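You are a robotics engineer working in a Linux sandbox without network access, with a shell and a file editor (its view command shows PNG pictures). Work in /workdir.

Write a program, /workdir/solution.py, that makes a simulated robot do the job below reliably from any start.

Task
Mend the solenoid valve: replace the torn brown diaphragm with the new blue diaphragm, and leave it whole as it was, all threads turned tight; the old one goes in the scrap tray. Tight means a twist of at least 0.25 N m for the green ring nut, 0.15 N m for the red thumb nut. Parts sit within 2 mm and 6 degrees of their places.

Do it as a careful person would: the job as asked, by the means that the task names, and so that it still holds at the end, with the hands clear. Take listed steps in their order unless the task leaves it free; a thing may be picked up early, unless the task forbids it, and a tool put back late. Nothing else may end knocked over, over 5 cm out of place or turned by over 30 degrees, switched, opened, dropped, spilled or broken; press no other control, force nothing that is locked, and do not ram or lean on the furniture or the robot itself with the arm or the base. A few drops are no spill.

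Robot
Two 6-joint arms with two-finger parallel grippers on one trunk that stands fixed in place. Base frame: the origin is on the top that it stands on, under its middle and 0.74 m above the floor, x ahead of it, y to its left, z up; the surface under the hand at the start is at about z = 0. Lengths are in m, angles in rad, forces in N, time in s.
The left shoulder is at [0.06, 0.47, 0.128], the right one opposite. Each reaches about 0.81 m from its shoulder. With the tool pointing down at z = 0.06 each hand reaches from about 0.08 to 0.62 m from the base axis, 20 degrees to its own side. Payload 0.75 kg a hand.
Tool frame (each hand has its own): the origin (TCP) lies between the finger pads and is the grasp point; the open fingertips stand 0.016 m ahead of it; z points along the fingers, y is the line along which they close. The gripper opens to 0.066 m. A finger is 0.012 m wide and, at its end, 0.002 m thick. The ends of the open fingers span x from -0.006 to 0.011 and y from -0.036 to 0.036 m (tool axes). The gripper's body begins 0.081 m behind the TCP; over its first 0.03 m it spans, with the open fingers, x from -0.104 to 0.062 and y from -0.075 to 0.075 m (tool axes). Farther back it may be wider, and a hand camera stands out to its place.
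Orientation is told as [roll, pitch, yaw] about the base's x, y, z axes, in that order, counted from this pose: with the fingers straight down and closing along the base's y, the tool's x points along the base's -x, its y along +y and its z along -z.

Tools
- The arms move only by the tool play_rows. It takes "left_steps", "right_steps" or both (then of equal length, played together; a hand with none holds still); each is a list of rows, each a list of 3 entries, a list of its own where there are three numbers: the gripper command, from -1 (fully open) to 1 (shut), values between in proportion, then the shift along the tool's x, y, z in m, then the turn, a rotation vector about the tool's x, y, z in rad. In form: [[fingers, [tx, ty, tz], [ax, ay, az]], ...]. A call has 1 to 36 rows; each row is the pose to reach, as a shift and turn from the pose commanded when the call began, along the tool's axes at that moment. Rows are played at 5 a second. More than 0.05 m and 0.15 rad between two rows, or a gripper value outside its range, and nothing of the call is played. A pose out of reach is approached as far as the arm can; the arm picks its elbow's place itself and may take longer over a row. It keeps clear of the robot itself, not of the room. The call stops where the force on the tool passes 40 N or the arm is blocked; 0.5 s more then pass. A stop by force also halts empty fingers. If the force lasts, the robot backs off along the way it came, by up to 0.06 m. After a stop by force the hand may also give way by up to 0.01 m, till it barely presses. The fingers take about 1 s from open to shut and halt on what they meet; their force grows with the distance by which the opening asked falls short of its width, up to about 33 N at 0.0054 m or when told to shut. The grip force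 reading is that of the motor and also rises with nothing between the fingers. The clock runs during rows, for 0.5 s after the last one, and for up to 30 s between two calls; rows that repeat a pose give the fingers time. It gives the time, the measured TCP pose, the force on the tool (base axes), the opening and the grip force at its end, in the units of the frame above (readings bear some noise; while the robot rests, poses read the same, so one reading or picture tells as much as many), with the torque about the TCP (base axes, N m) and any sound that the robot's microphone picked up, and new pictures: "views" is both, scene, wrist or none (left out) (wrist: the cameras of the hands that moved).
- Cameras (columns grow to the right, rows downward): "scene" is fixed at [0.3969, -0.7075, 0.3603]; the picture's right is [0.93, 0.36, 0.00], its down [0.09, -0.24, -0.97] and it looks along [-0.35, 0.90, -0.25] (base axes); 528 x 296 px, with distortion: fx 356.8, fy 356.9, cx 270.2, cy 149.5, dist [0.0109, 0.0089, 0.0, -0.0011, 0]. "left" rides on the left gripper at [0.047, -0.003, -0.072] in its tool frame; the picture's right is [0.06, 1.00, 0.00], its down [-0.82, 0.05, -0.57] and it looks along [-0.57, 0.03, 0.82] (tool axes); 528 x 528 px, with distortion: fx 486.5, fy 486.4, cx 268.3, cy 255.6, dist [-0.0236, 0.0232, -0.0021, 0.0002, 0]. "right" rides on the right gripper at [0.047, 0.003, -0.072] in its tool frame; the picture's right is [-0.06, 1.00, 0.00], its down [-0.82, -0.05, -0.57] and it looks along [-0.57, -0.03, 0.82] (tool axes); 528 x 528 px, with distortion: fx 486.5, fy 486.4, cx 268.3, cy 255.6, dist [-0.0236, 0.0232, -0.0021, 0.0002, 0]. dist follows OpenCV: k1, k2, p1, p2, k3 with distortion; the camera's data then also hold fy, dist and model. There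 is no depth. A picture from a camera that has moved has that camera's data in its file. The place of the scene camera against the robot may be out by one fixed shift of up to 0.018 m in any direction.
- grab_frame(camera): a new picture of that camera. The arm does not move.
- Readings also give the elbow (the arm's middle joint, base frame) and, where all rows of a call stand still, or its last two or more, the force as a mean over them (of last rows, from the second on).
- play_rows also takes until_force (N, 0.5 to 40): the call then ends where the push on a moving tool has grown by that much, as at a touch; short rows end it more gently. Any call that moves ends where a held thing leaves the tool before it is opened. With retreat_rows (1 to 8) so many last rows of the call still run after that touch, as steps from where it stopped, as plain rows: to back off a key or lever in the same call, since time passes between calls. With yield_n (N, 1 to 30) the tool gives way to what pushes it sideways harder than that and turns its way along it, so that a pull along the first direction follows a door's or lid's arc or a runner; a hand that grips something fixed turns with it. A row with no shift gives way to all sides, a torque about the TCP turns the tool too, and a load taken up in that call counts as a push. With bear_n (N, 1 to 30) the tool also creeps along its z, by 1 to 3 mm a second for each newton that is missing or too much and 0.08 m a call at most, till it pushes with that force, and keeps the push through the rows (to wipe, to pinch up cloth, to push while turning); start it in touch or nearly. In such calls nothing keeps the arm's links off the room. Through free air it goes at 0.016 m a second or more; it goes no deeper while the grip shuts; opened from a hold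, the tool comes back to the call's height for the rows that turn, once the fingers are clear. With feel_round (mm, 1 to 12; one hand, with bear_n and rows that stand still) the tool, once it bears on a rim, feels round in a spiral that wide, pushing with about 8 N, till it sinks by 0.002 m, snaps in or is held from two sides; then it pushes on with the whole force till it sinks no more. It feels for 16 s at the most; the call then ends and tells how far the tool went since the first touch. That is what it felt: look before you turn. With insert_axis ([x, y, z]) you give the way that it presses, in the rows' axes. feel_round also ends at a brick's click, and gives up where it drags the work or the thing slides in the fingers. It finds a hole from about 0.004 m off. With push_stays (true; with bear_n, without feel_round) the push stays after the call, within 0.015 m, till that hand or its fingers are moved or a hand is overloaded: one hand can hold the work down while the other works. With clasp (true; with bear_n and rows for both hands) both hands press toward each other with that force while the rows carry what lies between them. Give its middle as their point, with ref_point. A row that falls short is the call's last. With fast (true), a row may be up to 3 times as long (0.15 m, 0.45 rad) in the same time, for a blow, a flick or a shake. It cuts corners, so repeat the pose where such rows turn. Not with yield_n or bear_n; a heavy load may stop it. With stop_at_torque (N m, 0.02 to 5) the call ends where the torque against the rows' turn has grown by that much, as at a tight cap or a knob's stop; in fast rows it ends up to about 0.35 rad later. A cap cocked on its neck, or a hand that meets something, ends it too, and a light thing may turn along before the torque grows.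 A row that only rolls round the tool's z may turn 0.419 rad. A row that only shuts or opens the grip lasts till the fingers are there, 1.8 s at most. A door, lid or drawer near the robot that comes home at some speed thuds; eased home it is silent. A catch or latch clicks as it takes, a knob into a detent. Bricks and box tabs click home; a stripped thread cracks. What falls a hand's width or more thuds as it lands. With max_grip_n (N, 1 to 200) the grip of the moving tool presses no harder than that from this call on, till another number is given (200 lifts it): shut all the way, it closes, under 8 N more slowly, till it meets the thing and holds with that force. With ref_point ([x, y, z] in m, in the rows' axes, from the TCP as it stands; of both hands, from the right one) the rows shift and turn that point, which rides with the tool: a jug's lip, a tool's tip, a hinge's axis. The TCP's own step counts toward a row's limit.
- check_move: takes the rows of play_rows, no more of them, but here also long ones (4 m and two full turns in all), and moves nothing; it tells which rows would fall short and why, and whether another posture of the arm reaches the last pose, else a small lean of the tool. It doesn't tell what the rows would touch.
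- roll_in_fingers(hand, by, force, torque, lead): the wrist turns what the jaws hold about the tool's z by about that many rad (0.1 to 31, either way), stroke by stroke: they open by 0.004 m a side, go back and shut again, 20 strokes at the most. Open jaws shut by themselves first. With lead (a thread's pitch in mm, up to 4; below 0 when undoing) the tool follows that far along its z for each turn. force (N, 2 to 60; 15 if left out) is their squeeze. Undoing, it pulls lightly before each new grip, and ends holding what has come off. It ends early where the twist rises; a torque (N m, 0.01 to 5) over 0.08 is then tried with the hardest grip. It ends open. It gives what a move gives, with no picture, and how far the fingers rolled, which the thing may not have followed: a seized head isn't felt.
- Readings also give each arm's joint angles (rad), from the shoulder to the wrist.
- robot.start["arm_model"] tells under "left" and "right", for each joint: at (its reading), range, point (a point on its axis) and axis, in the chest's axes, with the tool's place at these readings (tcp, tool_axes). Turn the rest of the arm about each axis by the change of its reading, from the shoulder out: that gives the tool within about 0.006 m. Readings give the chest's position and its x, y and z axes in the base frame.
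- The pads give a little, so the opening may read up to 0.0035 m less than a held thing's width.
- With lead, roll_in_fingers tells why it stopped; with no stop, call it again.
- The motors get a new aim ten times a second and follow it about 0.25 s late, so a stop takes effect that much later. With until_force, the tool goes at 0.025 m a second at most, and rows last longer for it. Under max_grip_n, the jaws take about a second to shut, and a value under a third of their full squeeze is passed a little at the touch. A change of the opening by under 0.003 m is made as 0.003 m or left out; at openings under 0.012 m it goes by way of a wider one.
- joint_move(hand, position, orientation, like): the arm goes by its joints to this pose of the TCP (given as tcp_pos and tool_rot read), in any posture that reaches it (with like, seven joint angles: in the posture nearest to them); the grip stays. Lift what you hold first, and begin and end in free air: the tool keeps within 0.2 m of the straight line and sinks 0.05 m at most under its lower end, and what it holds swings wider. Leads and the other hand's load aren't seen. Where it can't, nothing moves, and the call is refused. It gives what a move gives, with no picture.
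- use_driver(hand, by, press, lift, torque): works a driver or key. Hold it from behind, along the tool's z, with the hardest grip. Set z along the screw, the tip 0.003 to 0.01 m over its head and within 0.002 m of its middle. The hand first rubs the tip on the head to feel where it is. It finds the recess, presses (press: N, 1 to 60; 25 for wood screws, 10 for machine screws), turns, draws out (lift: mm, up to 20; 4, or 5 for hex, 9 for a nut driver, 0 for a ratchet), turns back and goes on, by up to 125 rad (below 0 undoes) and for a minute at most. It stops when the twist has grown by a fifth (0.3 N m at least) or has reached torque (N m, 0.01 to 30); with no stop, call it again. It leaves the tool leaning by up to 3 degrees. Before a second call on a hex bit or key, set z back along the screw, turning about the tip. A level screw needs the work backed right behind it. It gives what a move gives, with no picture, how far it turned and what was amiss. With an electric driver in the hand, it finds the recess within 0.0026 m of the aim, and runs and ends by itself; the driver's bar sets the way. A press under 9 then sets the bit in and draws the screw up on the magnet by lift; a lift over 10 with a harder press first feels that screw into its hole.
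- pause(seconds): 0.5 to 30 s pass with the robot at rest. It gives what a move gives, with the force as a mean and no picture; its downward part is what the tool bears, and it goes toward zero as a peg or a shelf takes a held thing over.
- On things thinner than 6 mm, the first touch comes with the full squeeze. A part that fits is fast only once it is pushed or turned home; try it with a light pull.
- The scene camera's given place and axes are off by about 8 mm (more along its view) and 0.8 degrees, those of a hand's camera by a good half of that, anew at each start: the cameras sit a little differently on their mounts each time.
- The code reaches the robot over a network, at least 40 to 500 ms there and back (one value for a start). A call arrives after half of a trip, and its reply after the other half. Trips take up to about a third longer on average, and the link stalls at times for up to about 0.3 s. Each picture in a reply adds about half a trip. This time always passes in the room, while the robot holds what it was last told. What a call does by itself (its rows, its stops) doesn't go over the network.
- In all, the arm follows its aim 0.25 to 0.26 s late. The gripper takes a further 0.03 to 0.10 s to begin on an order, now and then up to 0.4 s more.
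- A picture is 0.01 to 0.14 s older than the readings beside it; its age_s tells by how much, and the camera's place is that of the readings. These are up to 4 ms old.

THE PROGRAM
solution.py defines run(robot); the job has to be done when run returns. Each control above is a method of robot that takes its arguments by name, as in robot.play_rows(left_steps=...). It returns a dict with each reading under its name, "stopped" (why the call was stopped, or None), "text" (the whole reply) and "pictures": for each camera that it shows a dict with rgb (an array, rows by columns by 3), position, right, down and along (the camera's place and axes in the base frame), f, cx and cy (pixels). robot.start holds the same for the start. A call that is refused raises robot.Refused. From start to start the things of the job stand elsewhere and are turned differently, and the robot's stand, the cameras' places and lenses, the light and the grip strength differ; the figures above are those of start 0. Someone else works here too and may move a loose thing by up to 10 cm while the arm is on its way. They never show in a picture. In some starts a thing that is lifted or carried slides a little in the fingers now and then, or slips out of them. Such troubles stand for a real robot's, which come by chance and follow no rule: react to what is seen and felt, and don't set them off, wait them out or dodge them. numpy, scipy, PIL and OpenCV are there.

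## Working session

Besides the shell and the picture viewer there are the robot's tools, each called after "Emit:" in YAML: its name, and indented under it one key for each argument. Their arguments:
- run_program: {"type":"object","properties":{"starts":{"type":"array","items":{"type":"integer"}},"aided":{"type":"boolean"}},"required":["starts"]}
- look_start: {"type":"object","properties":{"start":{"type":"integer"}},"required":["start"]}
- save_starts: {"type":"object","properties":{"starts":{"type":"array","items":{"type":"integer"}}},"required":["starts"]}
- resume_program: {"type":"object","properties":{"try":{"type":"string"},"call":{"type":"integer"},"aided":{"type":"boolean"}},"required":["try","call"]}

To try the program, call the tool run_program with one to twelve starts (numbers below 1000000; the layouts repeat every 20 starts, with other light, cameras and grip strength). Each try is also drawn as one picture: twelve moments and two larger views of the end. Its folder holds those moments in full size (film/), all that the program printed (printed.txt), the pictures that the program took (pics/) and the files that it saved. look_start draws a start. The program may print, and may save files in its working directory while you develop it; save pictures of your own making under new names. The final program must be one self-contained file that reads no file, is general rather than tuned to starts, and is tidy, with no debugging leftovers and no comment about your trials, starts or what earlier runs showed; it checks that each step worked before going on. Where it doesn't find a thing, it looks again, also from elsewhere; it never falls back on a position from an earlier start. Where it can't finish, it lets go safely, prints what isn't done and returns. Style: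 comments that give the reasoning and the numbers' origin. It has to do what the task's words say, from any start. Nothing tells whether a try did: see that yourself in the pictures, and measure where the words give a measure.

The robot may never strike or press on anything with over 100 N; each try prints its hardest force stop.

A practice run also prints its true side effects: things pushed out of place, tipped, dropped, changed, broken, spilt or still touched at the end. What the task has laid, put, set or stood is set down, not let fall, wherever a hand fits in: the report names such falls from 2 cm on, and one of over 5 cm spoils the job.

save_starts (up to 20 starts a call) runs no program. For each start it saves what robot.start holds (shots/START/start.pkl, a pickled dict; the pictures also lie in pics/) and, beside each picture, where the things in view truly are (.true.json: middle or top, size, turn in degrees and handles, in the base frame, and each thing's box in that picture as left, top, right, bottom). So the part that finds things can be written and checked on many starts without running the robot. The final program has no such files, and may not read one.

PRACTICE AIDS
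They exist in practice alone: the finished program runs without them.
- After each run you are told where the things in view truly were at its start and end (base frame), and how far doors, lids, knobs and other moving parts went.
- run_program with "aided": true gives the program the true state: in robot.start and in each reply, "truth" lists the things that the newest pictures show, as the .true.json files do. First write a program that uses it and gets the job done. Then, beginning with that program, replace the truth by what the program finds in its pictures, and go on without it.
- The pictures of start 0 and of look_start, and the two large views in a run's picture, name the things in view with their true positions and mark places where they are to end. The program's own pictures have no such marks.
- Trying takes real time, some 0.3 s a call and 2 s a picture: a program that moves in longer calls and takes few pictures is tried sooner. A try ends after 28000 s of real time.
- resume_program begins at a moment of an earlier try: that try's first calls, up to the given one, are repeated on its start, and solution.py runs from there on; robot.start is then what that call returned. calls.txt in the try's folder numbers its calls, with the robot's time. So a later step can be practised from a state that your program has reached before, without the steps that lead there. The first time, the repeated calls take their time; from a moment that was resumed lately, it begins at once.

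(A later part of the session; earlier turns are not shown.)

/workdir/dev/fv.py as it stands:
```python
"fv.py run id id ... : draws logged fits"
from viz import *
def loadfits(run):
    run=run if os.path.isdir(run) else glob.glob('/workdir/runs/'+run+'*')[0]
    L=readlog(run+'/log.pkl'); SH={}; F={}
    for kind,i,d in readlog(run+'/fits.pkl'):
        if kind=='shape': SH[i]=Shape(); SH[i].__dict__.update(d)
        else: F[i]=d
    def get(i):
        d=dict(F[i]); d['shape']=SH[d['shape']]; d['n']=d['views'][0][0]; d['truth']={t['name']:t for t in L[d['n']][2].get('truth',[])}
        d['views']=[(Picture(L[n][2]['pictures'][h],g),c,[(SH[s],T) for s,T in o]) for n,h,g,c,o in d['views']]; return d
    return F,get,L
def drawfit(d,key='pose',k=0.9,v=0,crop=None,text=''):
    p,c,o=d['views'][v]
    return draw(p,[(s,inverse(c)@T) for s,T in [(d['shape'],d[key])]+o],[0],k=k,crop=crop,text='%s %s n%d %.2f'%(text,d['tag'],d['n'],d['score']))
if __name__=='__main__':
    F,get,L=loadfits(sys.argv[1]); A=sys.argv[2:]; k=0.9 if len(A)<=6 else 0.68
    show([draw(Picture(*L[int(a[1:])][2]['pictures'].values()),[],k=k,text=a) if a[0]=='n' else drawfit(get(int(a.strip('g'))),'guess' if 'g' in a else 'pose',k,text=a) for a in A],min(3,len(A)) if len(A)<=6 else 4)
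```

```bash
cd /workdir && cat src/g_world.py
```

```text
# ----------------------------------------------------------------------------
# Where the things are
# ----------------------------------------------------------------------------

CELL = 5
GROUND = np.stack(np.meshgrid(np.arange(-200, 700, CELL), np.arange(-600, 600, CELL), 0.0, indexing="ij"), -1)[:, :, 0]


class World:
    """Where things are. A Kalman filter joins all views of the valve into its place and the arms' errors."""

    def __init__(self, robot):
        self.state = np.r_[0.0, 0.0, 0.0, Hand.USUAL, Hand.USUAL]
        self.covariance = np.diag(np.r_[50.0, 50.0, 0.2, Hand.SPREAD, Hand.SPREAD] ** 2)
        self.slots = {"left": slice(3, 25), "right": slice(25, 47)}
        self.hands = [Hand(robot, side, self.state[slot]) for side, slot in self.slots.items()]
        self.bench, self.tray, self.ring, self.head = make_bench(), make_tray(), make_ring(), make_head()
        self.spring, self.plate = make_spring(), make_plate()
        self.old, self.new = make_diaphragm("torn brown diaphragm", "brown"), make_diaphragm("new blue diaphragm", "blue")
        self.things = [self.tray, self.ring, self.head, self.spring, self.plate, self.old, self.new]
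        self.stack = [self.new, self.plate, self.spring, self.head]
        for part in (self.ring, self.head, self.spring, self.plate, self.old):
            part.place = raised(part.seat)
        self.bare = np.zeros(GROUND.shape[:2], bool)
        self.room = np.full(self.bare.shape, np.inf)

    def valve(self, state=None):
        x, y, yaw = (self.state if state is None else state)[:3]
        return pose((x, y, 0), (0, 0, yaw))

    def pose_of(self, thing):
        return self.valve() @ thing.place

    def note(self, thing, T):
        thing.place = inverse(self.valve()) @ T

    def slide_ring(self, part, height):
        """Once undone, the ring nut rides on the head, this high over its foot, and counts to its shape."""
        if part is self.head:
            part.shape = joined([(make_head().shape, np.eye(4)), (self.ring.shape, raised(height))])

    def rest(self, thing, T):
        """Notes where a thing has come to rest. The ring nut sinks to the head's foot only on a flat floor."""
        self.note(thing, T)
        self.slide_ring(thing, 4 if T[2, 3] > 20 else 0)

    def placed(self, but=()):
        return [thing for thing in self.things if thing.place is not None and thing not in but]

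    def scene(self, shot, but=()):
        """The shapes that may show in a shot, the bench first."""
        held = [(shot.hand.held.shape, shot.tool() @ shot.hand.in_hand)] if shot.hand.held not in (None, *but) else []
        return [(self.bench, self.valve()), *held, *((thing.shape, self.pose_of(thing)) for thing in self.placed(but))]

    def calibrate(self, shot, shape=None, found_at=None):
        """Fits the bench in a shot and corrects the state by it. Tells whether the bench showed.

        At first sight, `shape` is the whole valve and `found_at` the pose that a search gave for it.
        """
        hand, slot = shot.hand, self.slots[shot.hand.side]
        # The tool's unexplained error is forgotten over some 400 mm or 1.5 rad of travel.
        local, reading = slot.start + np.arange(10, 16), hand.arm.forward(shot.joints)
        moved, hand.last_look = to_vector(inverse(hand.last_look) @ reading), reading
        kept = np.exp(-np.linalg.norm(moved[:3]) / 400 - np.linalg.norm(moved[3:]) / 1.5 - 0.01)
        self.state[local] *= kept
        self.covariance[local] *= kept
        self.covariance[:, local] *= kept
        self.covariance[local, local] += (1 - kept ** 2) * Hand.SPREAD[10:16] ** 2

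        def seen(state):
            return inverse(hand.camera_at(shot.joints, state[slot])) @ self.valve(state)

        back = inverse(seen(self.state))
        H = np.zeros((6, len(self.state)))
        for i in np.r_[0:3, slot]:
            H[:, i] = to_vector(back @ seen(self.state + 1e-5 * np.eye(len(self.state))[i])) / 1e-5
        spread = H @ self.covariance @ H.T
        vague = np.trace(spread[:3, :3]) > 3 ** 2 and shape is None
        # From afar an edge merges with the shadow beside it, so views from beyond 200 mm count less.
        weight = min(200 / np.linalg.norm(back[:3, 3]), 1) ** 3
        fit = fit_shape(shape or self.bench, self.valve(), spread / weight,
                        [shot.view([] if shape else self.scene(shot)[1:])], (30, 12, 4) if vague else (6, 4), found_at)
        if not (fit.good(0.6, 100) if vague else fit.good(0.55, 40)):
            return False
        gain = self.covariance @ H.T @ np.linalg.inv(spread)
        self.state += gain @ to_vector(inverse(self.valve()) @ fit.pose)
        self.covariance -= gain @ (spread - np.linalg.inv(np.linalg.inv(spread) + weight * fit.information)) @ gain.T
        return True

    def measure(self, thing, shots, across, up, tilt, score=0.45):
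        """Fits a thing near its known place, which may be off by so much. Tells whether it is there."""
        guess = self.pose_of(thing)
        fit = fit_shape(thing.shape, guess, level_spread(guess, across, up, tilt, 0.05),
                        [shot.view(self.scene(shot, [thing])) for shot in shots],
                        (30, 12, 4) if across > 2 else (16, 4) if up > 1 else (6, 4))
        if fit.good(score, 15):
            self.note(thing, fit.pose)
        return fit.good(score, 15)

    def off_board(self, points):
        """The distance of points from the board."""
        return np.linalg.norm(np.maximum(abs(apply(inverse(self.valve()), points)[..., :2]) - [140, 50], 0), axis=-1)

    def gap(self, points, but=()):
        """The distance of points from the board and from all known things."""
        return np.min([self.off_board(points), *(np.linalg.norm(points[..., :2] - self.pose_of(thing)[:2, 3], axis=-1)
                                                 - thing.radius for thing in self.placed(but))], 0)

    def chart(self, shots):
        """Maps the bare table. `room` is the distance to anything else that is unknown, and so may be tall."""
        for shot in shots:
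            canvas = Canvas(shot.view())
            bare = (likeness(canvas.tones, STUFF["table"]) > 0.25) & (canvas.stuff == STUFF["table"])
            pixels = shot.project(apply(inverse(canvas.camera), GROUND))
            self.bare |= cv2.remap(cv2.blur(bare.astype(np.float32), (3, 3)), (pixels.astype(np.float32) - 1) / 3, None,
                                   cv2.INTER_LINEAR) > 0.8
        # Known things hide some 20 mm of table around them, and specks under 25 mm are noise.
        unknown = cv2.morphologyEx((~self.bare & (self.gap(GROUND) > 20)).astype(np.uint8), cv2.MORPH_OPEN, np.ones((5, 5)))
        self.room = CELL * cv2.distanceTransform(1 - unknown, cv2.DIST_L2, 5)

    def room_at(self, points):
        cells = np.clip(np.rint((points[..., :2] - GROUND[0, 0, :2]) / CELL).astype(int), 0, np.array(self.room.shape) - 1)
        return self.room[cells[..., 0], cells[..., 1]]

    def elbow_room(self, T):
        """How far the gripper stays from unknown things; discs cover its rail, its back, its camera and the wrist."""
        discs = apply(T, [(0, 0, -81), (-70, 0, -81), (47, 0, -81), (0, 0, -HAND)])
        return (self.room_at(discs) - [75, 35, 25, 45]).min()

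    def buried(self, points, but):
        """How many of the points lie inside or under known things, found by casting rays from far above."""
        eye = points.mean(0) + 5000 * UP
        scene = [(self.bench, self.valve()), *((thing.shape, self.pose_of(thing)) for thing in self.placed(but))]
        return (cast([(shape, pose(-eye) @ T) for shape, T in scene], points - eye)[0] < 1).sum()

    def on_valve(self, part):
        return part.place is not None and np.hypot(*part.place[:2, 3]) < 10

    def in_tray(self, point):
        return self.tray.place is not None and abs(apply(inverse(self.pose_of(self.tray)), point)[:2]).max() < 50

    def floor(self, point):
        """The height on which something would lie at a point."""
        return 4.0 if self.in_tray(point) else 12.0 if self.off_board(point) == 0 else 0.0

    def spot(self, thing, shot):
        """The pose of a thing anywhere in a shot, standing, leaning or fallen, or None."""
        canvas = Canvas(shot.view(self.scene(shot, [thing])))
        self.slide_ring(thing, 0)
        fits = [canvas.search(thing, self.floor)]
        if fits[0] and fits[0].good(0.78):
            return fits[0].pose
        if thing is self.spring:
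            return canvas.lying_spring(self.floor)
        fits.append(canvas.search(thing, self.floor, [pitched(18 * DEG)], 0.08))
        if thing is self.head:
            # On a fallen head the ring nut may hang anywhere.
            thing.shape = make_head().shape
            canvas.ignore(self.ring.colour)
        fits.append(canvas.search(thing, self.floor, thing.fallen, 0.08))
        return max((fit for fit in fits if fit), key=lambda fit: fit.score).pose if any(fits) else None
```

```bash
cd /workdir && sed -n 1,330p src/h_job.py
```

```text
# ----------------------------------------------------------------------------
# Looking, taking and setting down
# ----------------------------------------------------------------------------

# Arguments of Hand.overlook: where an idle hand waits, five views that cover its side of the table,
# and five in between for a second look.
REST = (160, 20, 65)
FIRST_VIEWS = ((160, 30, 70), (170, 80, 70), (350, 82, 65), (350, 58, 65), (350, 34, 65))
MORE_VIEWS = ((130, 55, 78), (150, 100, 75), (290, 95, 60), (270, 68, 55), (270, 45, 60))

TALLEST = 280  # the TCP's height for passing over unknown things; the leaflet is 266 mm tall

# Points on the open fingers, around the gripper's body (with 5 mm to spare) and on the wrist.
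GRIPPER = np.vstack([make_fingers(FULL_OPENING).points[::8], make_fingers(40).points[::8],
                     np.mgrid[-109:67:10j, -80:80:9j, -126:-76:3j].reshape(3, -1).T,
                     np.mgrid[-45:45:2j, -40:40:5j, -240:-140:6j].reshape(3, -1).T])


def leaning(point, yaw, side, angle, tilt=0.0, bank=0.0):
    """The tool pose with the pads at a point that leans by `angle` toward `yaw`, its camera up (`side` 0) or down.

    `bank` turns it about an axis that leans the same way by `tilt`.
    """
    turn = pitched(tilt) @ spun(bank) @ pitched(angle - tilt) @ spun(side * np.pi) @ DOWN
    return pose(point, (0, 0, yaw)) @ turn @ pose((-2, 0, -6))


class Handling:
    """Moves that any step needs. Only one hand is out at a time, so the arms cannot meet."""

    def __init__(self, robot):
        self.world = World(robot)
        self.hand = self.world.hands[0]

    def withdraw(self):
        self.travel(self.hand.overlook(*REST))

    def use(self, hand):
        if hand is not self.hand:
            self.withdraw()
        self.hand = hand

    def level(self):
        """The TCP's height for passing over everything known."""
        world = self.world
        top = max(64, *(apply(thing.place, thing.shape.points)[:, 2].max() for thing in world.placed()))
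        return top + self.hand.hang() + 18

    def travel(self, goal):
        """Goes up, across and down. The way across bends aside from unknown things."""
        hand, here = self.hand, self.hand.aim()
        near = apart(here, goal) < 20 and np.linalg.norm(rotvec(inverse(here) @ goal)) < 0.2
        level = max(here[2, 3], goal[2, 3]) if near else self.level()
        first, last = (raised(max(level - T[2, 3], 0)) @ T for T in (here, goal))
        # Halfway the wrist is as its joints would be, so that it turns the right way round.
        halfway = hand.pose_at((hand.joints_for(first) + hand.joints_for(last)) / 2, hand.errors)

        def via(bend):
            return pose((first + last)[:3, 3] / 2 + bend * np.cross(UP, (last - first)[:3, 3]), halfway[:3, :3])

        def cost(bend):
            way = [blend(end, via(bend), share) for end in (first, last) for share in (0.3, 0.6, 0.9)]
            return (sum(max(15 - self.world.elbow_room(T), 0) for T in way if T[2, 3] < TALLEST)
                    + 60 * abs(bend) + 10 * max(20 - hand.reserve(via(bend)), 0))

        hand.move(first, via(min((0, -0.15, 0.15, -0.3, 0.3), key=cost)), last, goal)

    def look(self, goal=None):
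        if goal is not None:
            self.travel(goal)
        shot = Shot(self.hand)
        self.world.calibrate(shot)
        return shot

    def sweep(self, views):
        """Pictures from above, with both hands."""
        shots = []
        for hand in self.world.hands:
            self.use(hand)
            own = []
            for view in views:
                hand.move(hand.overlook(*view), speed=250.0)
                own.append(Shot(hand))
            # Most of the ground between the arms is bare table, which gives the camera's white balance.
            ground = GROUND[(abs(GROUND[..., 0] - 180) < 120) & (abs(GROUND[..., 1]) < 400)][None]
            pixels = [shot.project(apply(inverse(shot.view()[1]), ground)) for shot in own]
            colours = np.vstack([shot.sample(at)[shot.inside(at)] for shot, at in zip(own, pixels)])
            odd = np.linalg.norm(tone(colours) - np.median(tone(colours), 0), axis=1)
            gains = PALETTE[STUFF["table"]] / colours[odd <= np.quantile(odd, 0.33)].mean(0)
            hand.gains = hand.gains * gains
            for shot in own:
                shot.rgb *= gains
            shots += own
        return shots

    def survey(self):
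        """Finds the valve, the tray, the new diaphragm and the bare table."""
        world = self.world
        for hand in world.hands:
            hand.arm.jump(hand.arm.joints)
            hand.move(raised(max(320 - hand.aim()[2, 3], 0)) @ hand.aim(), hand.overlook(*REST))
        whole = Thing("valve", joined([(world.bench, np.eye(4)), (world.ring.shape, world.ring.place),
                                       (world.head.shape, world.head.place)]), "green", 68)
        shots, seen_by = [], set()
        for views in (FIRST_VIEWS, MORE_VIEWS):
            for shot in self.sweep(views):
                shots.append(shot)
                fit = Canvas(shot.view()).search(whole)
                if fit and fit.good(0.7, 150):
                    if not seen_by:
                        world.state[:3] = *fit.pose[:2, 3], heading(fit.pose)
                    if world.calibrate(shot, whole.shape, fit.pose):
                        seen_by.add(shot.hand)
            canvases = [Canvas(shot.view(world.scene(shot, [world.tray, world.new]))) for shot in shots if seen_by]
            for thing in (world.tray, world.new):
                fits = [fit for fit in (canvas.search(thing) for canvas in canvases) if fit]
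                if fits:
                    world.note(thing, max(fits, key=lambda fit: fit.score ** 3 * fit.count).pose)
            if len(seen_by) == 2 and len(world.placed()) == len(world.things):
                return world.chart(shots)
        missing = [thing.name for thing in world.things if thing.place is None] if len(seen_by) == 2 else ["valve"]
        raise Trouble("not found: " + ", ".join(missing))

    def view_from_above(self, point, distance, swing=0.0):
        """A picture of a point, by the hand that is out unless only the other one gets there."""
        views = [(hand, hand.viewing(point, distance, hand.facing + swing + turn, 65 * DEG), abs(turn))
                 for hand in ([self.hand] if self.hand.held else self.world.hands) for turn in (0, 0.5, -0.5, 1, -1)]
        hand, T, _ = min(views, key=lambda view: self.drawback(*view[:2]) + 20 * view[2] + 60 * (view[0] is not self.hand))
        self.use(hand)
        return self.look(raised(max(self.level() - T[2, 3], 0)) @ T)

    def search_around(self, point):
        """Pictures, taken as they are asked for: first around a point, then of the whole table."""
        for swing in (0, 1.1, -1.1):
            yield self.view_from_above(np.r_[point[:2], 0], 320, swing)
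        for hand in [self.hand] if self.hand.held else self.world.hands:
            for view in FIRST_VIEWS + MORE_VIEWS:
                self.use(hand)
                yield self.look(hand.overlook(*view))

    def find(self, thing):
        """Looks for a thing that has been lost. What shows in a picture is checked in a closer one."""
        world, near = self.world, self.hand.pose()
        world.slide_ring(thing, 4)
        if thing is not world.tray and apart(near, world.valve()) < 60:
            thing.place = raised((thing.seat + thing.entry) / 2)
            shots = [self.view_from_above(world.pose_of(thing)[:3, 3], 230, swing) for swing in (0.7, -0.7)]
            if world.measure(thing, shots, 3, 8, 0.15, score=0.65):
                return
            thing.place = None
        for shot in self.search_around(near[:3, 3]):
            T = world.spot(thing, shot)
            for swing in (0, 1.1, -1.1) if T is not None else ():
                middle, distance = apply(T, (0, 0, thing.height / 2)), 160 + max(2 * thing.radius, 1.6 * thing.height)
                closer = world.spot(thing, self.view_from_above(middle, distance, swing))
                if closer is not None and apart(closer, T) < 25:
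                    return world.rest(thing, closer)
        raise Trouble(f"the {thing.name} is not to be found")

    def drawback(self, hand, T, part=None):
        """How bad a tool pose is, roughly in mm.

        It counts if the gripper is near unknown things, at the end of its reach, in a thing other than `part`,
        or at the robot's trunk, which is 90 mm across.
        """
        points = apply(T, GRIPPER)
        return (max(-self.world.elbow_room(T), 0) + 10 * max(20 - hand.reserve(T), 0)
                + 3 * self.world.buried(points, [part]) + 2 * max(50 - np.hypot(*points.T[:2]).min(), 0))

    def pointing_down(self, point, part=None):
        """A fingers-down pose at a point, turned as the arm likes it best unless something is in the way."""
        hand = self.hand

        def cost(yaw):
            return (8 * abs(wrap(yaw - 0.75 * hand.facing)) + abs(wrap(yaw - heading(hand.aim() @ DOWN)))
                    + self.drawback(hand, downward(point, yaw), part))

        # Looking along the pipe, the camera would see white and grey parts against white and grey.
        yaws = heading(self.world.valve()) + np.array([45, 68, 90, 112, 135, -45, -68, -90, -112, -135]) * DEG
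        return downward(point, min(yaws, key=cost))

    def grasp(self, part):
        """The tool pose in which a standing part is gripped; the pads' middle is 10 mm beyond the TCP."""
        hand, T = self.hand, self.world.pose_of(part)
        point = apply(T, (0, 0, part.hold - 10)) + 10 * UP
        if part is not self.world.head:
            return self.pointing_down(point, part)
        # The coil is gripped across its plug, the way round that suits this hand at the valve,
        # and a little off that where the wrist would be at its stop.
        yaw = heading(T) + np.pi * (np.cos(heading(self.world.valve()) - hand.facing) < 0)
        return max((downward(point, yaw + off) for off in (0, 0.4, -0.4)), key=lambda T: hand.reserve(T) > 20)

    def pick(self, part):
        hand, world = self.hand, self.world
        hand.open_to(FULL_OPENING)
        on_valve = world.on_valve(part)
        for _ in range(3):
            above = raised(45) @ self.grasp(part)
            if not world.measure(part, [self.look(above)], *((1, 1, 0.01) if on_valve else (5, 2.5, 0.01))):
                part.place = None
                raise Trouble(f"the {part.name} had moved")
            if apart(above, self.grasp(part)) < 8:
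                break
        hand.open_to(part.width + 26)
        hand.settle(self.grasp(part))
        hand.open_to(0)
        if abs(hand.arm.width - part.width) > 3.5:
            raise Trouble(f"the fingers missed the {part.name}")
        # Shutting has brought the part into the fingers' middle plane.
        hand.held, hand.in_hand = part, inverse(hand.pose()) @ world.pose_of(part)
        hand.in_hand[1, 3] = 0
        part.place = None
        world.slide_ring(part, -5)
        hand.shift((0, 0, 22 if on_valve else 12), 25.0)
        if hand.miss(hand.aim())[2] < -9:
            hand.shift((0, 0, -22))
            self.release()
            raise Trouble(f"the {part.name} is stuck")

    def regard(self):
        """Measures how the held part sits, and tells whether it could."""
        hand, shot = self.hand, self.look()
        square = pose((0, 0, 12)) @ DOWN
        # Gripped rubber is squashed as a whole like its 12 mm stem, by up to 15 %; the pads give 1.4 mm.
        squash = np.clip((hand.arm.width + 1.4) / 12, 0.85, 1)
        shape = joined([(hand.held.shape, np.diag([1, squash, 1, 1]) @ inverse(square) @ hand.in_hand)])
        views = [shot.view(self.world.scene(shot, [hand.held]))]
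        # Between flat pads it can slide in x and z and swing about y. That is believed if it fits clearly better.
        fit = fit_shape(shape, shot.tool() @ square, [0.7, 0.2, 1, 0.005, 0.006, 0.03], views, (12, 4))
        slid = fit_shape(shape, shot.tool() @ square, [2, 0.2, 3, 0.005, 0.06, 0.03], views, (40, 12, 4))
        if slid.good(max(fit.score + (0.2 if hand.held is self.world.spring else 0.05), 0.6)):
            fit = slid
        if fit.good(0.5):
            hand.in_hand = inverse(shot.tool()) @ fit.pose @ inverse(square) @ hand.in_hand
        return fit.good(0.5)

    def holding_at(self, foot):
        """The tool pose in which the held part stands upright with its foot at a point."""
        hand, world = self.hand, self.world
        if hand.askew():
            return self.pointing_down(foot + hand.hang() * UP)
        if hand.held is world.head:
            return pose(foot, (0, 0, heading(world.valve()))) @ inverse(hand.in_hand)
        yaw = heading(self.pointing_down(foot + 20 * UP)) - heading(inverse(hand.in_hand))
        return pose(foot, (0, 0, yaw)) @ inverse(hand.in_hand)

    def press(self, goal):
        """Goes straight down to 2 mm beyond `goal` (some 3 N). Tells whether nothing held it up on the way."""
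        hand = self.hand
        height = hand.miss(goal)[2]
        while height > -2:
            step = min(4.5, height + 2.01)
            height -= step
            hand.shift((0, 0, -step))
            if hand.miss(goal)[2] > max(height + 3.5, 2.5):
                return False
        return True

    def release(self):
        hand = self.hand
        part, hand.held = hand.held, None
        if not hand.askew():
            self.world.rest(part, hand.pose() @ hand.in_hand)
        # With the push still on, the fingertips would drop onto the part's flange and drag it aside.
        hand.arm.play([raised(2.5) @ hand.arm.command])
        hand.open_to(hand.arm.width + 16)
        hand.shift(-45 * hand.aim()[:3, 2], 60.0)
        hand.open_to(FULL_OPENING)

    def set_down(self, foot):
        self.travel(raised(36) @ self.holding_at(foot))
        self.regard()
        self.hand.move(raised(7) @ self.holding_at(foot), speed=50.0)
        self.press(self.holding_at(foot))
        if self.hand.miss(self.holding_at(foot))[2] > 6:
            self.world.bare &= np.linalg.norm(GROUND - foot, axis=-1) > 70
            raise Trouble("the place is not free")
        self.release()

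    def free_place(self, hands, space=60):
        """A bare spot near the valve, which these hands reach, with `space` for the open fingers around it."""
        world = self.world
        far = np.max([np.linalg.norm(GROUND[..., :2] - hand.arm.shoulder[:2], axis=-1) for hand in hands], 0)
        close = np.min([np.linalg.norm(GROUND[..., :2] - hand.arm.shoulder[:2], axis=-1) for hand in hands], 0)
        room = np.minimum(world.room, world.room_at(0.7 * GROUND + 0.3 * world.valve()[:3, 3]) + space / 6)
        lacks = (space + 50 - room, space - world.gap(GROUND), far - 490, 230 - close)
        cost = np.linalg.norm(GROUND - world.valve()[:3, 3], axis=-1) + 8 * np.maximum(lacks, 0).sum(0)
        return GROUND.reshape(-1, 3)[np.where(world.bare, cost, np.inf).argmin()]

    def let_go(self):
        """Backs off upward; what the hand holds is set down on the table."""
        hand = self.hand
        if not hand.held:
            hand.open_to(max(hand.arm.width + 16, 40))
        hand.shift((0, 0, np.clip(self.level() - hand.aim()[2, 3], 1, 60)), 50.0)
        if hand.held:
            self.set_down(self.free_place([hand]))
        hand.open_to(FULL_OPENING)

    def grip_fallen(self, part, leans, opening, force=200):
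        """Grips a fallen part across its axis, with the first (side, angle) of `leans` that has room, and returns that."""
        world = self.world
        T, part.place = world.pose_of(part), None
        heart, tilt = apply(T, (0, 0, part.heart)), lean(T)
        yaws = [np.arctan2(T[1, 2], T[0, 2])] if tilt < 165 * DEG else np.arange(0, 360, 30) * DEG
        grips = []
        for hand, yaw, (side, angle), bank in product(world.hands, yaws, leans, (0, -25 * DEG, 25 * DEG)):
            above, goal = leaning(heart + 70 * UP, yaw, side, 0, tilt, bank), leaning(heart, yaw, side, angle, tilt, bank)
            cost = (max(self.drawback(hand, above), self.drawback(hand, goal)) - 0.01 * hand.reserve(goal)
                    + (hand is not self.hand) + 3 * leans.index((side, angle)) + 10 * abs(bank))
            grips.append((cost, hand, above, goal, side, angle))
        cost, hand, above, goal, side, angle = min(grips, key=lambda grip: grip[0])
        if cost > 60:
            raise Trouble(f"the {part.name} lies where no hand gets at it")
        self.use(hand)
        self.travel(above)
        hand.open_to(opening)
        too_deep = max(world.floor(heart) + 1.5 - lowest(goal, make_fingers(opening).points), 0)
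        hand.settle(goal @ raised(too_deep / goal[2, 2]), 1.5)
        hand.open_to(0, force)
        hand.held, hand.in_hand = part, inverse(hand.pose()) @ T
        hand.move(raised(30) @ hand.aim(), downward(np.r_[T[:2, 3], above[2, 3] + 10], heading(above @ DOWN)), speed=50.0)
        return side, angle

    def swing_up(self, head):
        """Lifts the fallen head by its thumb nut. Held with 3 N, it hangs within 12 degrees of upright."""
        # Where it lies with its top down by over 22 degrees, the ring nut overhangs the thumb nut.
        angle = max(lean(head.place) - 115 * DEG, 0)
        self.grip_fallen(head, [(0, angle), (1, angle)], 42, 10)
        hand = self.hand
```

```bash
cd /workdir && sed -n 330,640p src/h_job.py
```

```text
        hand = self.hand
        hand.in_hand = raised(head.heart + 6) @ DOWN
        self.world.slide_ring(head, -5)
        hand.open_to(0, 3)
        hand.open_to(0)
        goal = self.pointing_down(self.free_place([hand]) + (head.heart + 6) * UP)
        self.travel(raised(14) @ goal)
        hand.open_to(0, 3)
        self.press(goal)
        self.release()

    def tip_up(self, part):
        """Grips a light fallen part with the hand leaning toward its top, and leans over the other way.

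        The gripper's body clears the table at 38 degrees to its back, and at 48 to the camera's side.
        Where there is no room to lean, the part is only moved, to lie where there is.
        """
        turn = max(lean(part.place) - part.rights, 0)
        leans = [(0, min(38 * DEG, turn)), (1, min(48 * DEG, turn)), (0, 0), (1, 0)]
        side, angle = self.grip_fallen(part, leans, 2 * part.radius + 20)
        hand, back = self.hand, angle - turn if angle else 0
        place = self.free_place([hand], 115) + part.heart * UP

        def cost(yaw):
            T = leaning(place, yaw, side, back or 38 * DEG)
            return self.drawback(hand, T) + self.drawback(hand, leaning(place, yaw, side, 0)) - 0.01 * hand.reserve(T)

        yaw = min(np.arange(0, 360, 20) * DEG, key=cost)
        if cost(yaw) > 60:
            raise Trouble(f"there is no room to stand the {part.name} up")
        goal = leaning(place, yaw, side, back)
        place -= min(lowest(goal @ hand.in_hand, part.shape.points), lowest(goal, GRIPPER)) * UP
        self.travel(leaning(place + 50 * UP, yaw, side, 0))
        hand.settle(leaning(place, yaw, side, back), 1.5)
        self.release()
        hand.move(leaning(place + 80 * UP, yaw, side, 0))

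    def insert(self):
        """Lowers the held part into the valve. Where it meets a rim, it tries again a little aside."""
        hand, world, part = self.hand, self.world, self.hand.held

        def goal(foot, attempt):
            return self.holding_at(apply(world.valve() @ spun(2.4 * attempt), (0.55 * np.sqrt(attempt), 0, foot)))

        # What slides down the stem is let go just short of its seat, so that it isn't pressed or dragged.
        depth = np.clip(part.entry - 8, part.seat, part.seat + 3)
        self.travel(goal(part.entry + 34, 0))
        for attempt in range(9):
            self.regard()
            for _ in range(3):
                hover = goal(part.entry + 4, attempt)
                hand.settle(hover, 0.6)
                if not self.regard() or hand.askew():
                    raise Trouble(f"the {part.name} has shifted in the fingers")
                if np.hypot(*hand.miss(goal(0, attempt))[:2]) < 0.8:
                    break
            if self.press(goal(depth, attempt)):
                return self.release()
            hand.move(raised(30) @ hover, speed=50.0)
        raise Trouble(f"the {part.name} does not go in")

    def seated(self, part, turn=4 * DEG):
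        """Looks whether a part has gone right down, with a margin to the 2 mm and 6 degrees that are allowed.

        Two pictures 50 degrees apart give its height to half a mm. Once it is down, it has under 2 mm of play.
        """
        hand, world = self.hand, self.world
        part.place = pose((0, 0, part.seat), (0, 0, heading(part.place)))
        middle = apply(world.pose_of(part), (0, 0, part.height / 2))
        # From the side one looks through the spring; only from above do its turns close up to an outline.
        first, *others = (raised(45) @ self.grasp(part) @ spun(swing) if part is world.spring else
                          hand.viewing(middle, 170, hand.facing + swing, 35 * DEG) for swing in (0, -50 * DEG, 50 * DEG))
        shots = [self.look(T) for T in (first, max(others, key=lambda T: min(world.elbow_room(T), hand.reserve(T))))]
        return (world.measure(part, shots, 1, 1.5, 0.02) and apart(part.place, np.eye(4)) < 2
                and abs(part.place[2, 3] - part.seat) < 1.7 and lean(part.place) < 4 * DEG
                and (part is not world.head or abs(heading(part.place)) < turn))


# ----------------------------------------------------------------------------
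# The job
# ----------------------------------------------------------------------------

STROKE = 1.8  # rad; any longer and the fingers would meet the pins of the coil's plug
LEAD = 3.0 / (2 * np.pi)  # the ring nut's rise per rad


class Job(Handling):
    """The steps of the job. `hands` is in the order of preference; `troubled` tells that a step is being repeated."""

    def __init__(self, robot):
        super().__init__(robot)
        self.hands, self.troubled = self.world.hands, False

    def reach(self, hand, T):
        """A hand's reserve over a pose, at the height of travel."""
        return hand.reserve(downward((*T[:2, 3], 130), hand.facing))

    def fetch(self, part, target):
        """Takes a part in a hand that also reaches the pose `target`, if need be by way of the table."""
        world = self.world
        for _ in range(4):
            if part.place is None:
                self.find(part)
            if lean(part.place) < 15 * DEG:
                break
            (self.swing_up if part is world.head else self.tip_up)(part)
            part.place = None
        else:
            raise Trouble(f"the {part.name} does not stay standing")
        source = world.pose_of(part)
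        able = [hand for hand in self.hands if min(self.reach(hand, source), self.reach(hand, target)) > 20]
        if not able:
            self.use(max(self.hands, key=lambda hand: self.reach(hand, source)))
            self.pick(part)
            self.set_down(self.free_place(self.hands))
        self.use(able[0] if able else max(self.hands, key=lambda hand: self.reach(hand, target)))
        self.pick(part)

    def park(self, part):
        self.fetch(part, self.world.valve())
        self.set_down(self.free_place([self.hand]))
        if not self.world.measure(part, [self.look()], 3, 2, 0.01):
            raise Trouble(f"the {part.name} does not stand where it was put")

    def fit_in(self, part):
        """Puts a part into the valve. After any trouble, the part that belongs under it is first checked again."""
        world = self.world
        if self.troubled and part is not world.new:
            if part.place is None:
                self.find(part)
            if world.on_valve(part):
                self.park(part)
            below = world.stack[world.stack.index(part) - 1]
            if not (world.on_valve(below) and self.seated(below)):
                self.fit_in(below)
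        self.fetch(part, world.valve())
        self.insert()
        if not self.seated(part):
            raise Trouble(f"the {part.name} does not sit right")

    def scrap(self):
        world, tray, old = self.world, self.world.tray, self.world.old
        for thing in (tray, old):
            if thing.place is None:
                self.find(thing)
        if not world.in_tray(world.pose_of(old)[:3, 3]):
            self.fetch(old, world.pose_of(tray))
            if not world.measure(tray, [self.look(raised(150) @ self.holding_at(world.pose_of(tray)[:3, 3]))], 6, 2, 0.01):
                tray.place = None
                self.find(tray)
            self.set_down(np.r_[world.pose_of(tray)[:2, 3], 4])
        shot = self.view_from_above(world.pose_of(tray)[:3, 3], 250)
        for thing in (tray, old):
            if not world.measure(thing, [shot], 5, 2, 0.01):
                thing.place = None
        if old.place is None or not world.in_tray(world.pose_of(old)[:3, 3]):
            raise Trouble("the torn diaphragm is not seen in the tray")

    def at_ring(self, turn):
        """The tool pose on the ring nut at the start of a stroke by `turn`, which is centred across the plug."""
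        world = self.world
        yaw = self.hand.facing + wrap(2 * (heading(world.pose_of(world.head)) - self.hand.facing)) / 2
        return downward((*world.valve()[:2, 3], world.ring.place[2, 3] + world.ring.hold), yaw + turn / 2)

    def straddle_ring(self, turn):
        """Brings the open fingers down around the ring nut. They clear it by 3 mm, so it is viewed thrice first."""
        self.use(self.hands[0])
        hand, world = self.hand, self.world
        hand.open_to(FULL_OPENING)
        shots = [self.look(raised(height) @ self.at_ring(way)) for height, way in ((100, -turn), (100, turn), (52, turn))]
        if not world.measure(world.ring, shots, 0.5, 3, 0.01):
            raise Trouble("the ring nut is not where it should be")
        hand.settle(raised(20) @ self.at_ring(turn))
        hand.shift((0, 0, -20))

    def stroke(self, turn, pace, **options):
        hand, ring = self.hand, self.world.ring
        hand.centre(self.at_ring(turn))
        hand.open_to(0)
        if abs(hand.arm.width - ring.width) > 3.5:
            raise Trouble("the fingers missed the ring nut")
        if turn > 0:
            hand.shift((0, 0, -LEAD * turn))
        return hand.arm.roll(turn, pace, **options)

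    def back_stroke(self, turn):
        hand, world = self.hand, self.world
        hand.open_to(FULL_OPENING)
        hand.arm.roll(wrap(heading(hand.aim()) - heading(self.at_ring(turn))))
        shot = self.look()
        world.ring.place = raised(world.ring.place[2, 3] - LEAD * turn)
        world.measure(world.ring, [shot], 0.4, 1.5, 0.005, score=0.33)
        world.measure(world.head, [shot], 0.3, 0.3, 0.003)
        return world.ring.place[2, 3]

    def undo_ring(self):
        ring = self.world.ring
        self.straddle_ring(-STROKE)
        feet = []
        while len(feet) < 3 or np.mean(feet[-3:]) < ring.entry - 0.7 or min(feet[-3:]) < ring.entry - 1:
            if len(feet) == 24:
                raise Trouble("the ring nut does not come off")
            self.stroke(-STROKE, 0.3)
            feet.append(self.back_stroke(-STROKE))
        self.hand.shift((0, 0, 80), 80.0)
        ring.place = None
        self.world.slide_ring(self.world.head, 4)

    def twist(self):
        return self.hand.arm.reply[self.hand.side + "_moment"][2]

    def tighten(self, goal, torque):
        """Grips a nut and turns it on in small steps, until it takes `torque`. Returns the most that it took."""
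        hand = self.hand
        hand.centre(goal)
        idle = []
        for _ in range(4):
            hand.arm.roll(0.02)
            idle.append(self.twist())
        hand.open_to(0)
        taken = [0.0]
        for _ in range(30):
            hand.arm.roll(0.012)
            taken.append(self.twist() - np.mean(idle[1:]))
            if min(taken[-2:]) > torque:
                break
        hand.open_to(hand.arm.width + 20)
        print("tight", np.round(idle, 2), np.round(taken, 2))
        return np.minimum(taken[1:], taken[:-1]).max()

    def do_up_ring(self):
        world, ring = self.world, self.world.ring
        if ring.place is None:
            world.head.shape, ring.place = make_head().shape, raised(ring.entry)
        self.straddle_ring(STROKE)
        early_stops = 0
        for _ in range(20):
            stopped = self.stroke(STROKE, 0.06, stop_at_torque=0.25)
            down = self.back_stroke(STROKE) < ring.seat + 2
            if stopped and down and self.tighten(self.at_ring(STROKE), 0.45) > 0.35:
                return self.hand.shift((0, 0, 95), 80.0)
            early_stops = early_stops + 1 if stopped and not down else 0
            if early_stops == 4:
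                self.undo_ring()
                raise Trouble("the ring nut jammed on its thread")
        raise Trouble("the ring nut does not come tight")

    def do_up_thumb_nut(self):
        goal = raised(81.5 - self.world.head.hold) @ self.grasp(self.world.head)
        self.travel(raised(32) @ goal)
        self.hand.open_to(44)
        self.hand.settle(goal)
        taken = self.tighten(goal, 0.26)
        self.hand.shift((0, 0, 35), 80.0)
        if taken < 0.21:
            raise Trouble("the thumb nut is not tight yet")

    def inspect(self):
        if not self.seated(self.world.head, 6 * DEG):
            raise Trouble("the valve head does not sit as it did")

    def prepare(self):
        """Ranks the hands: the first works on the valve. Where both could, it is the one by the new diaphragm."""
        world = self.world
        self.survey()
        self.hands = sorted(world.hands, key=lambda hand: -min(self.reach(hand, world.valve()), 50)
                            - 0.01 * self.reach(hand, world.pose_of(world.new)))

    def steps(self):
        stack = self.world.stack
        return [("find the things", self.prepare),
                ("undo the ring nut", self.undo_ring),
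                *((f"take out the {part.name}", self.park, part) for part in stack[:0:-1]),
                ("put the torn diaphragm in the scrap tray", self.scrap),
                *((f"fit the {part.name}", self.fit_in, part) for part in stack),
                ("tighten the ring nut", self.do_up_ring),
                ("tighten the thumb nut", self.do_up_thumb_nut),
                ("check the work", self.inspect)]

    def persist(self, step, arguments, tries=6):
        """Does a step; after any trouble the hand is freed and the step begun anew. Tells whether it worked."""
        self.troubled = False
        for tried in range(tries + 1):
            try:
                if self.troubled:
                    self.let_go()
                if tried < tries:
                    step(*arguments)
                    return True
            except Trouble as trouble:
                print(f"Trouble: {trouble}")
                self.troubled = True
        return False

    def run(self):
        steps = self.steps()
        while steps and self.persist(steps[0][1], steps[0][2:]):
            steps.pop(0)
        print("Not done: " + "; ".join(step[0] for step in steps) if steps else "The valve is mended.")
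        self.persist(self.withdraw, (), 2)
```

```bash
cd /workdir && ls && ls dev && cat mk mkd mka sm tv && cat dev/piv.py && cat dev/spot.py dev/fp.py dev/tp.py && ls runs | tail -20
```

```text
__pycache__
dev
mk
mka
mkd
pics
runs
shots
sm
solution.py
src
start0
tmp
tv
an1.py
an2.py
an3.py
base.py
cal1.py
cal2.py
cal3.py
cal4.py
cal5.py
cal6.py
cal7.py
cl.py
drop.py
dropall.py
ds.py
e1.py
e10.py
e11.py
e12.py
e13.py
e14.py
e15.py
e16.py
e17.py
e18.py
e19.py
e2.py
e20.py
e3.py
e4.py
e5.py
e6.py
e7.py
e8.py
e9.py
ed.py
fp.py
fv.py
gf.py
hd.py
log.py
main.py
mapv.py
mont.py
moved.py
piv.py
plot.py
rp.py
slides.py
sp.py
sp2.py
sp3.py
spot.py
sq.py
sq2.py
sv1.py
sv2.py
sv3.py
t.py
tp.py
trace.py
tt.py
viz.py
zoom.py
#!/bin/bash
# mk            -> traced whole run;  mk run state step [last] -> resume
cd /workdir
if [ -z "$1" ]; then cat src/*.py dev/trace.py dev/main.py > solution.py
else cat src/*.py dev/trace.py > solution.py; cat >> solution.py <<F
def run(robot):
    def body(r):
        J=load(r,'$(ls -d /workdir/runs/$1* | head -1)',$2)
        for _,step,*a in J.steps()[$3:$4]: assert J.persist(step,a,${TRIES:-6})
    traced(robot,body)
F
fi
python3 -m py_compile solution.py
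if [ -n "$1" ]; then d=$(ls -d runs/$1* | head -1); echo "try=$d call=$(( $(tail -1 $d/calls.txt | grep -o '[0-9]*' | head -1) - $(grep ^END $d/trace.txt | cut -d' ' -f2) + $2 ))"; fi
#!/bin/bash
# mkd run state first last 'DROPS'
cd /workdir; ./mk $1 $2 $3 $4; cat dev/drop.py >> solution.py; echo "add_drops($5)" >> solution.py
#!/bin/bash
# mka script run state [seed]
cd /workdir; ./mk $2 $3 0; cat src/*.py dev/trace.py dev/$1.py > solution.py; echo "RUN='$(ls -d /workdir/runs/$2*|head -1)'; STATE=$3; SEED=${4:-0}" >> solution.py
#!/bin/bash
# one summary per run
for d in /workdir/runs/$1*; do echo "## $(basename $d)"; grep "PRINT\|STOPPED\|TEXT\|END\|found\|False\|Error\|Trouble" $d/trace.txt | grep -v "torque grew\|raise \|PRINT tight\|valve head False #[0-9]* 0.[234]" | sed 's/; the commanded pose.*//' | cut -c1-${W:-150} | head -${N:-12}; done
#!/bin/bash
grep -v "  cal\| settle\| regard\|TEXT\|== pick\|== insert\|== find\|^  \|^$" /workdir/runs/$1*/trace.txt | sed 's/(the readings are.*//; s/ cpu.*//' | cut -c1-${W:-160} | tail -n +${2:-1} | head -${N:-50}
def run(robot):
    def body(r):
        J=load(r,RUN,STATE); W=J.world; h=J.hand; part=W.head
        def rep(s): tr('PRINT',s,'w %.1f'%h.arm.width,h.arm.reply[h.side+'_grasp_force'],h.pose()[:3,3].round(),true_of('valve head'))
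        T=W.pose_of(part); heart=apply(T,(0,0,70)); yaw=np.arctan2(T[1,2],T[0,2]); tr('PRINT',heart)
        G=downward(np.r_[heart[:2],18],yaw)@pose((-3,0,0))
        J.travel(raised(60)@G); h.open_to(40); h.settle(G); h.arm.grip=1.0
        h.arm.play([h.arm.command]*2,max_grip_n=10); rep('shut')
        h.shift((0,0,80),40.); J.look(); rep('lift')
        for f in (7,5,4,3,2,1.5,1):
            h.arm.play([h.arm.command]*4,max_grip_n=f); rep(f)
    traced(robot,body)
"spot.py run thing call... : offline World.spot on logged pictures"
from fv import *
import time,viz
run=glob.glob('/workdir/runs/'+sys.argv[1]+'*')[0]; F,get,L=loadfits(run)
class R: pass
def world(run,n):
    R.start=L[0][2]
    for f in sorted(glob.glob('/workdir/runs/*_'+run.split('_')[-1]+'/log.pkl'))[::-1]:
        if R.start['time_s']==0: break
        R.start=pickle.load(open(f,'rb'))[2]
    W=World(R)
    st=max((int(f.split('st_s')[-1][:-4]),f) for f in glob.glob(run+'/st_s*.pkl') if int(f.split('st_s')[-1][:-4])<=n)[1]
    d=pickle.load(open(st,'rb')); W.state[:]=d['state']; W.covariance=d['cov']; W.bare=d['bare']; W.room=d['room']
    for t,p in zip(W.things,d['places']): t.place=p
    for h,e in zip(W.hands,d['hands']): h.arm.__dict__.update(e.pop('arm')); h.__dict__.update(e); h.held=None
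    return W
def shot(W,n):
    side=list(L[n][2]['pictures'])[0]; h=[h for h in W.hands if h.side==side][0]
    h.arm.read([o for _,_,o in L[:n+1] if 'left_tcp_pos' in o][-1]); R.grab_frame=lambda camera:L[n][2]
    s=Shot(h); W.calibrate(s); return s
if __name__=='__main__':
    calls=[int(a) for a in sys.argv[3:]]; W=world(run,calls[0]); th=getattr(W,sys.argv[2]); th.place=None; W.slide_ring(W.head,4); ims=[]
    for n in calls:
        s=shot(W,n); t=time.time(); T=W.spot(th,s); p,c,o=s.view(W.scene(s,[th]))
        tru=[(np.round(1e3*np.array(t['centre'])),t.get('tilt'),t['yaw']) for t in L[n][2].get('truth',[]) if {'head':'bonnet','new':'new','old':'torn'}.get(sys.argv[2],sys.argv[2]) in t['name'] and t.get('centre') is not None]
        print(n,'%.1fs'%(time.time()-t),None if T is None else (apply(T,(0,0,th.heart)).round(),round(lean(T)/DEG),round(np.arctan2(T[1,2],T[0,2])/DEG)),tru)
        ims.append(draw(p,[(sh,inverse(c)@P) for sh,P in [(th.shape,T)]+o] if T is not None else [],[0] if T is not None else [],k=0.9,text=str(n)))
    show(ims,min(3,len(ims)))
"false positives of spot in survey pictures"
from spot import *
import spot
for run in sorted(glob.glob('/workdir/runs/'+sys.argv[1]+'*'))[int(sys.argv[2])::2]:
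    spot.L=L=readlog(run+'/log.pkl'); n0=min(int(f.split('st_s')[-1][:-4]) for f in glob.glob(run+'/st_s*.pkl'))
    W=world(run,n0); t=time.time()
    for n in [n for n in range(1,n0+1) if L[n][0]=='grab_frame'][::-1]:
        s=shot(W,n)
        for th in (W.spring,W.plate,W.old,W.head):
            x=Thing.__new__(type(th)); x.__dict__.update(th.__dict__); keep=W.spring
            if th is W.spring: W.spring=x
            T=W.spot(x,s); W.spring=keep
            if T is not None: print(os.path.basename(run),n,th.name,apply(T,(0,0,th.heart)).round(),round(lean(T)/DEG),flush=True)
    print(os.path.basename(run),'%.0fs'%(time.time()-t),flush=True)
"true positives of spot"
from spot import *
import spot,viz,re
ims=[]; last=[]
se=Canvas.search
def s2(c,thing,*a,**k):
    f=se(c,thing,*a,**k)
    last.append('-' if f is None else 'sc %.2f/%d g %.2f z%.0f t%.0f'%(f.score,f.count,c.gain(thing.shape,f.pose)[1],apply(f.pose,thing.shape.points)[:,2].min(),lean(f.pose)/DEG)); return f
Canvas.search=s2
for r in sys.argv[1:]:
    run=glob.glob('/workdir/runs/'+r+'*')[0]; spot.L=L=readlog(run+'/log.pkl')
    src=[d for d in sorted(glob.glob('/workdir/runs/039_'+run.split('_')[-1]))][0]; n0=int(re.search(r'(\d+) == scrap',open(src+'/trace.txt').read())[1])
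    W=world(src,n0)
    for l in open(run+'/trace.txt'):
        if not l.startswith('DATA'): continue
        th={'torn':W.old,'new':W.new,'plate':W.plate,'spring':W.spring,'thumb':W.head}[l.split()[1]]; th.place=None; W.slide_ring(th,4); print(l.strip())
        for n in eval(re.search(r'\[.*?\]',l)[0]):
            s=shot(W,n); last.clear(); T=W.spot(th,s); p,c,o=s.view(W.scene(s,[th]))
            print('  ',n,None if T is None else (apply(T,(0,0,th.heart)).round(),round(lean(T)/DEG),round(np.arctan2(T[1,2],T[0,2])/DEG)),last)
            ims.append(draw(p,[(sh,inverse(c)@P) for sh,P in [(th.shape,T)]+o] if T is not None else [],[0] if T is not None else [],k=0.8,crop=(154,154,220,220),text=str(n)))
            if T is not None: keep=T
        W.rest(th,keep)
show(ims,8)
050_start123
051_start123
052_start123
053_start123
054_start127
055_start108
055_start127
055_start141
055_start142
055_start143
055_start144
055_start145
055_start146
055_start148
055_start149
055_start151
055_start168
056_start144
057_start144
058_start144
```

```bash
cd /workdir/dev && cat cl.py tt.py ed.py; ls ../runs/058*; ../tv 058 | head -80
```

```text
from viz import *
np.set_printoptions(precision=2,suppress=True,linewidth=200)
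L=readlog(glob.glob('/workdir/runs/'+sys.argv[1]+'*')[0]+'/log.pkl')
for n in range(int(sys.argv[2]),int(sys.argv[3])+1):
    name,k,o=L[n]
    if name=='grab_frame': continue
    h='left' if 'left_steps' in k or k.get('hand')=='left' else 'right'; T=toolpose(o,h)
    print(n,name[:4],h[0],len(k.get(h+'_steps',[])),T[:3,3].round(),'z',T[:3,2].round(2),'q',base.joints(o,h).round(2),'w%.0f'%(1e3*o[h+'_width']),'F%.0f'%np.linalg.norm(o[h+'_ft_force']),[l[:150] for l in o['text'].split('\n') if 'reach' in l or 'heard' in l])
"tt.py run name from to: truth per call"
import sys,glob; sys.path.insert(0,'/workdir/dev')
from base import readlog
L=readlog(glob.glob('/workdir/runs/'+sys.argv[1]+'*')[0]+'/log.pkl')
for i in range(int(sys.argv[3]),int(sys.argv[4])+1):
    n,k,o=L[i]
    if n=='grab_frame': continue
    h=k.get('hand') or ('left' if 'left_steps' in k else 'right'); r=k.get(h+'_steps',[[0,[0]*3,[0]*3]])
    print(i,n[:4],len(r),[round(1e3*x,1) for x in r[-1][1]],[round(1e3*x,1) for x in o[h+'_tcp_pos']],'w%.1f'%(1e3*o[h+'_width']),*[([round(1e3*x) for x in t['centre']],t['yaw'],t.get('tilt')) for s in sys.argv[2].split(',') for t in o['truth'] if s in t['name'] and 'centre' in t])
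def sub(f,a,b):
    f='/workdir/src/'+f if '/' not in f else f
    s=open(f).read(); assert s.count(a)==1,(f,s.count(a),a); open(f,'w').write(s.replace(a,b))
def between(f,a,b,new):
    f='/workdir/src/'+f if '/' not in f else f
    s=open(f).read(); i=s.index(a); j=s.index(b,i+1) if b else len(s); open(f,'w').write(s[:i]+new+s[j:])
calls.txt
film
film.png
fits.pkl
log.pkl
pics
printed.txt
solution.py
st_s0.pkl
st_s12.pkl
st_s20.pkl
st_s43.pkl
st_s58.pkl
st_s62.pkl
st_s86.pkl
trace.txt
0 == park valve head t 0 left
0 == swing_up valve head t 0 left
STOPPED 8 stopped in row 15 (left hand): the held thing left the tool; the commanded pose is now the measured one
PRINT Trouble: the valve head slipped out of the fingers
12 == park valve head t 225.9 left
16  measure valve head False #3 0.03/667 303.1 145.4 64.0 yaw -94 lean 8.7 TRUE 430 179 foot -18 yaw 141 tilt 112
20  found valve head 446.7 205.9 38.3 yaw 140 lean 113.0 TRUE 430 179 foot -18 yaw 141 tilt 112
20 == swing_up valve head t 240.1 left
35  press True [-0.9 -0.7 -1.1] [1.5, -1.1, 4.0] TRUE 383 177 foot 37 yaw -133 tilt 86
43  found valve head 403.9 193.4 37.4 yaw -177 lean 112.1 TRUE 410 162 foot -18 yaw -176 tilt 112
43 == swing_up valve head t 285.2 left
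STOPPED 52 stopped in row 6 (left hand): the held thing left the tool; the commanded pose is now the measured one
PRINT Trouble: the valve head slipped out of the fingers
58 == park valve head t 316.5 left
62  found valve head 389.8 256.4 33.6 yaw 172 lean 108.7 TRUE 396 224 foot -18 yaw -174 tilt 108
62 == swing_up valve head t 325.8 left
78  press True [-1.3 -0.4 -1.9] [1.7, -0.1, 4.3] TRUE 382 178 foot 14 yaw -129 tilt 60
86  found valve head 371.0 147.0 35.0 yaw -110 lean 110.3 TRUE 403 143 foot -18 yaw -105 tilt 109
86 == swing_up valve head t 371.0 left
STOPPED 94 stopped in row 9 (left hand): the held thing left the tool; the commanded pose is now the measured one
PRINT Trouble: the valve head slipped out of the fingers
Traceback (most recent call last):
AssertionError
END 98 398.9
```

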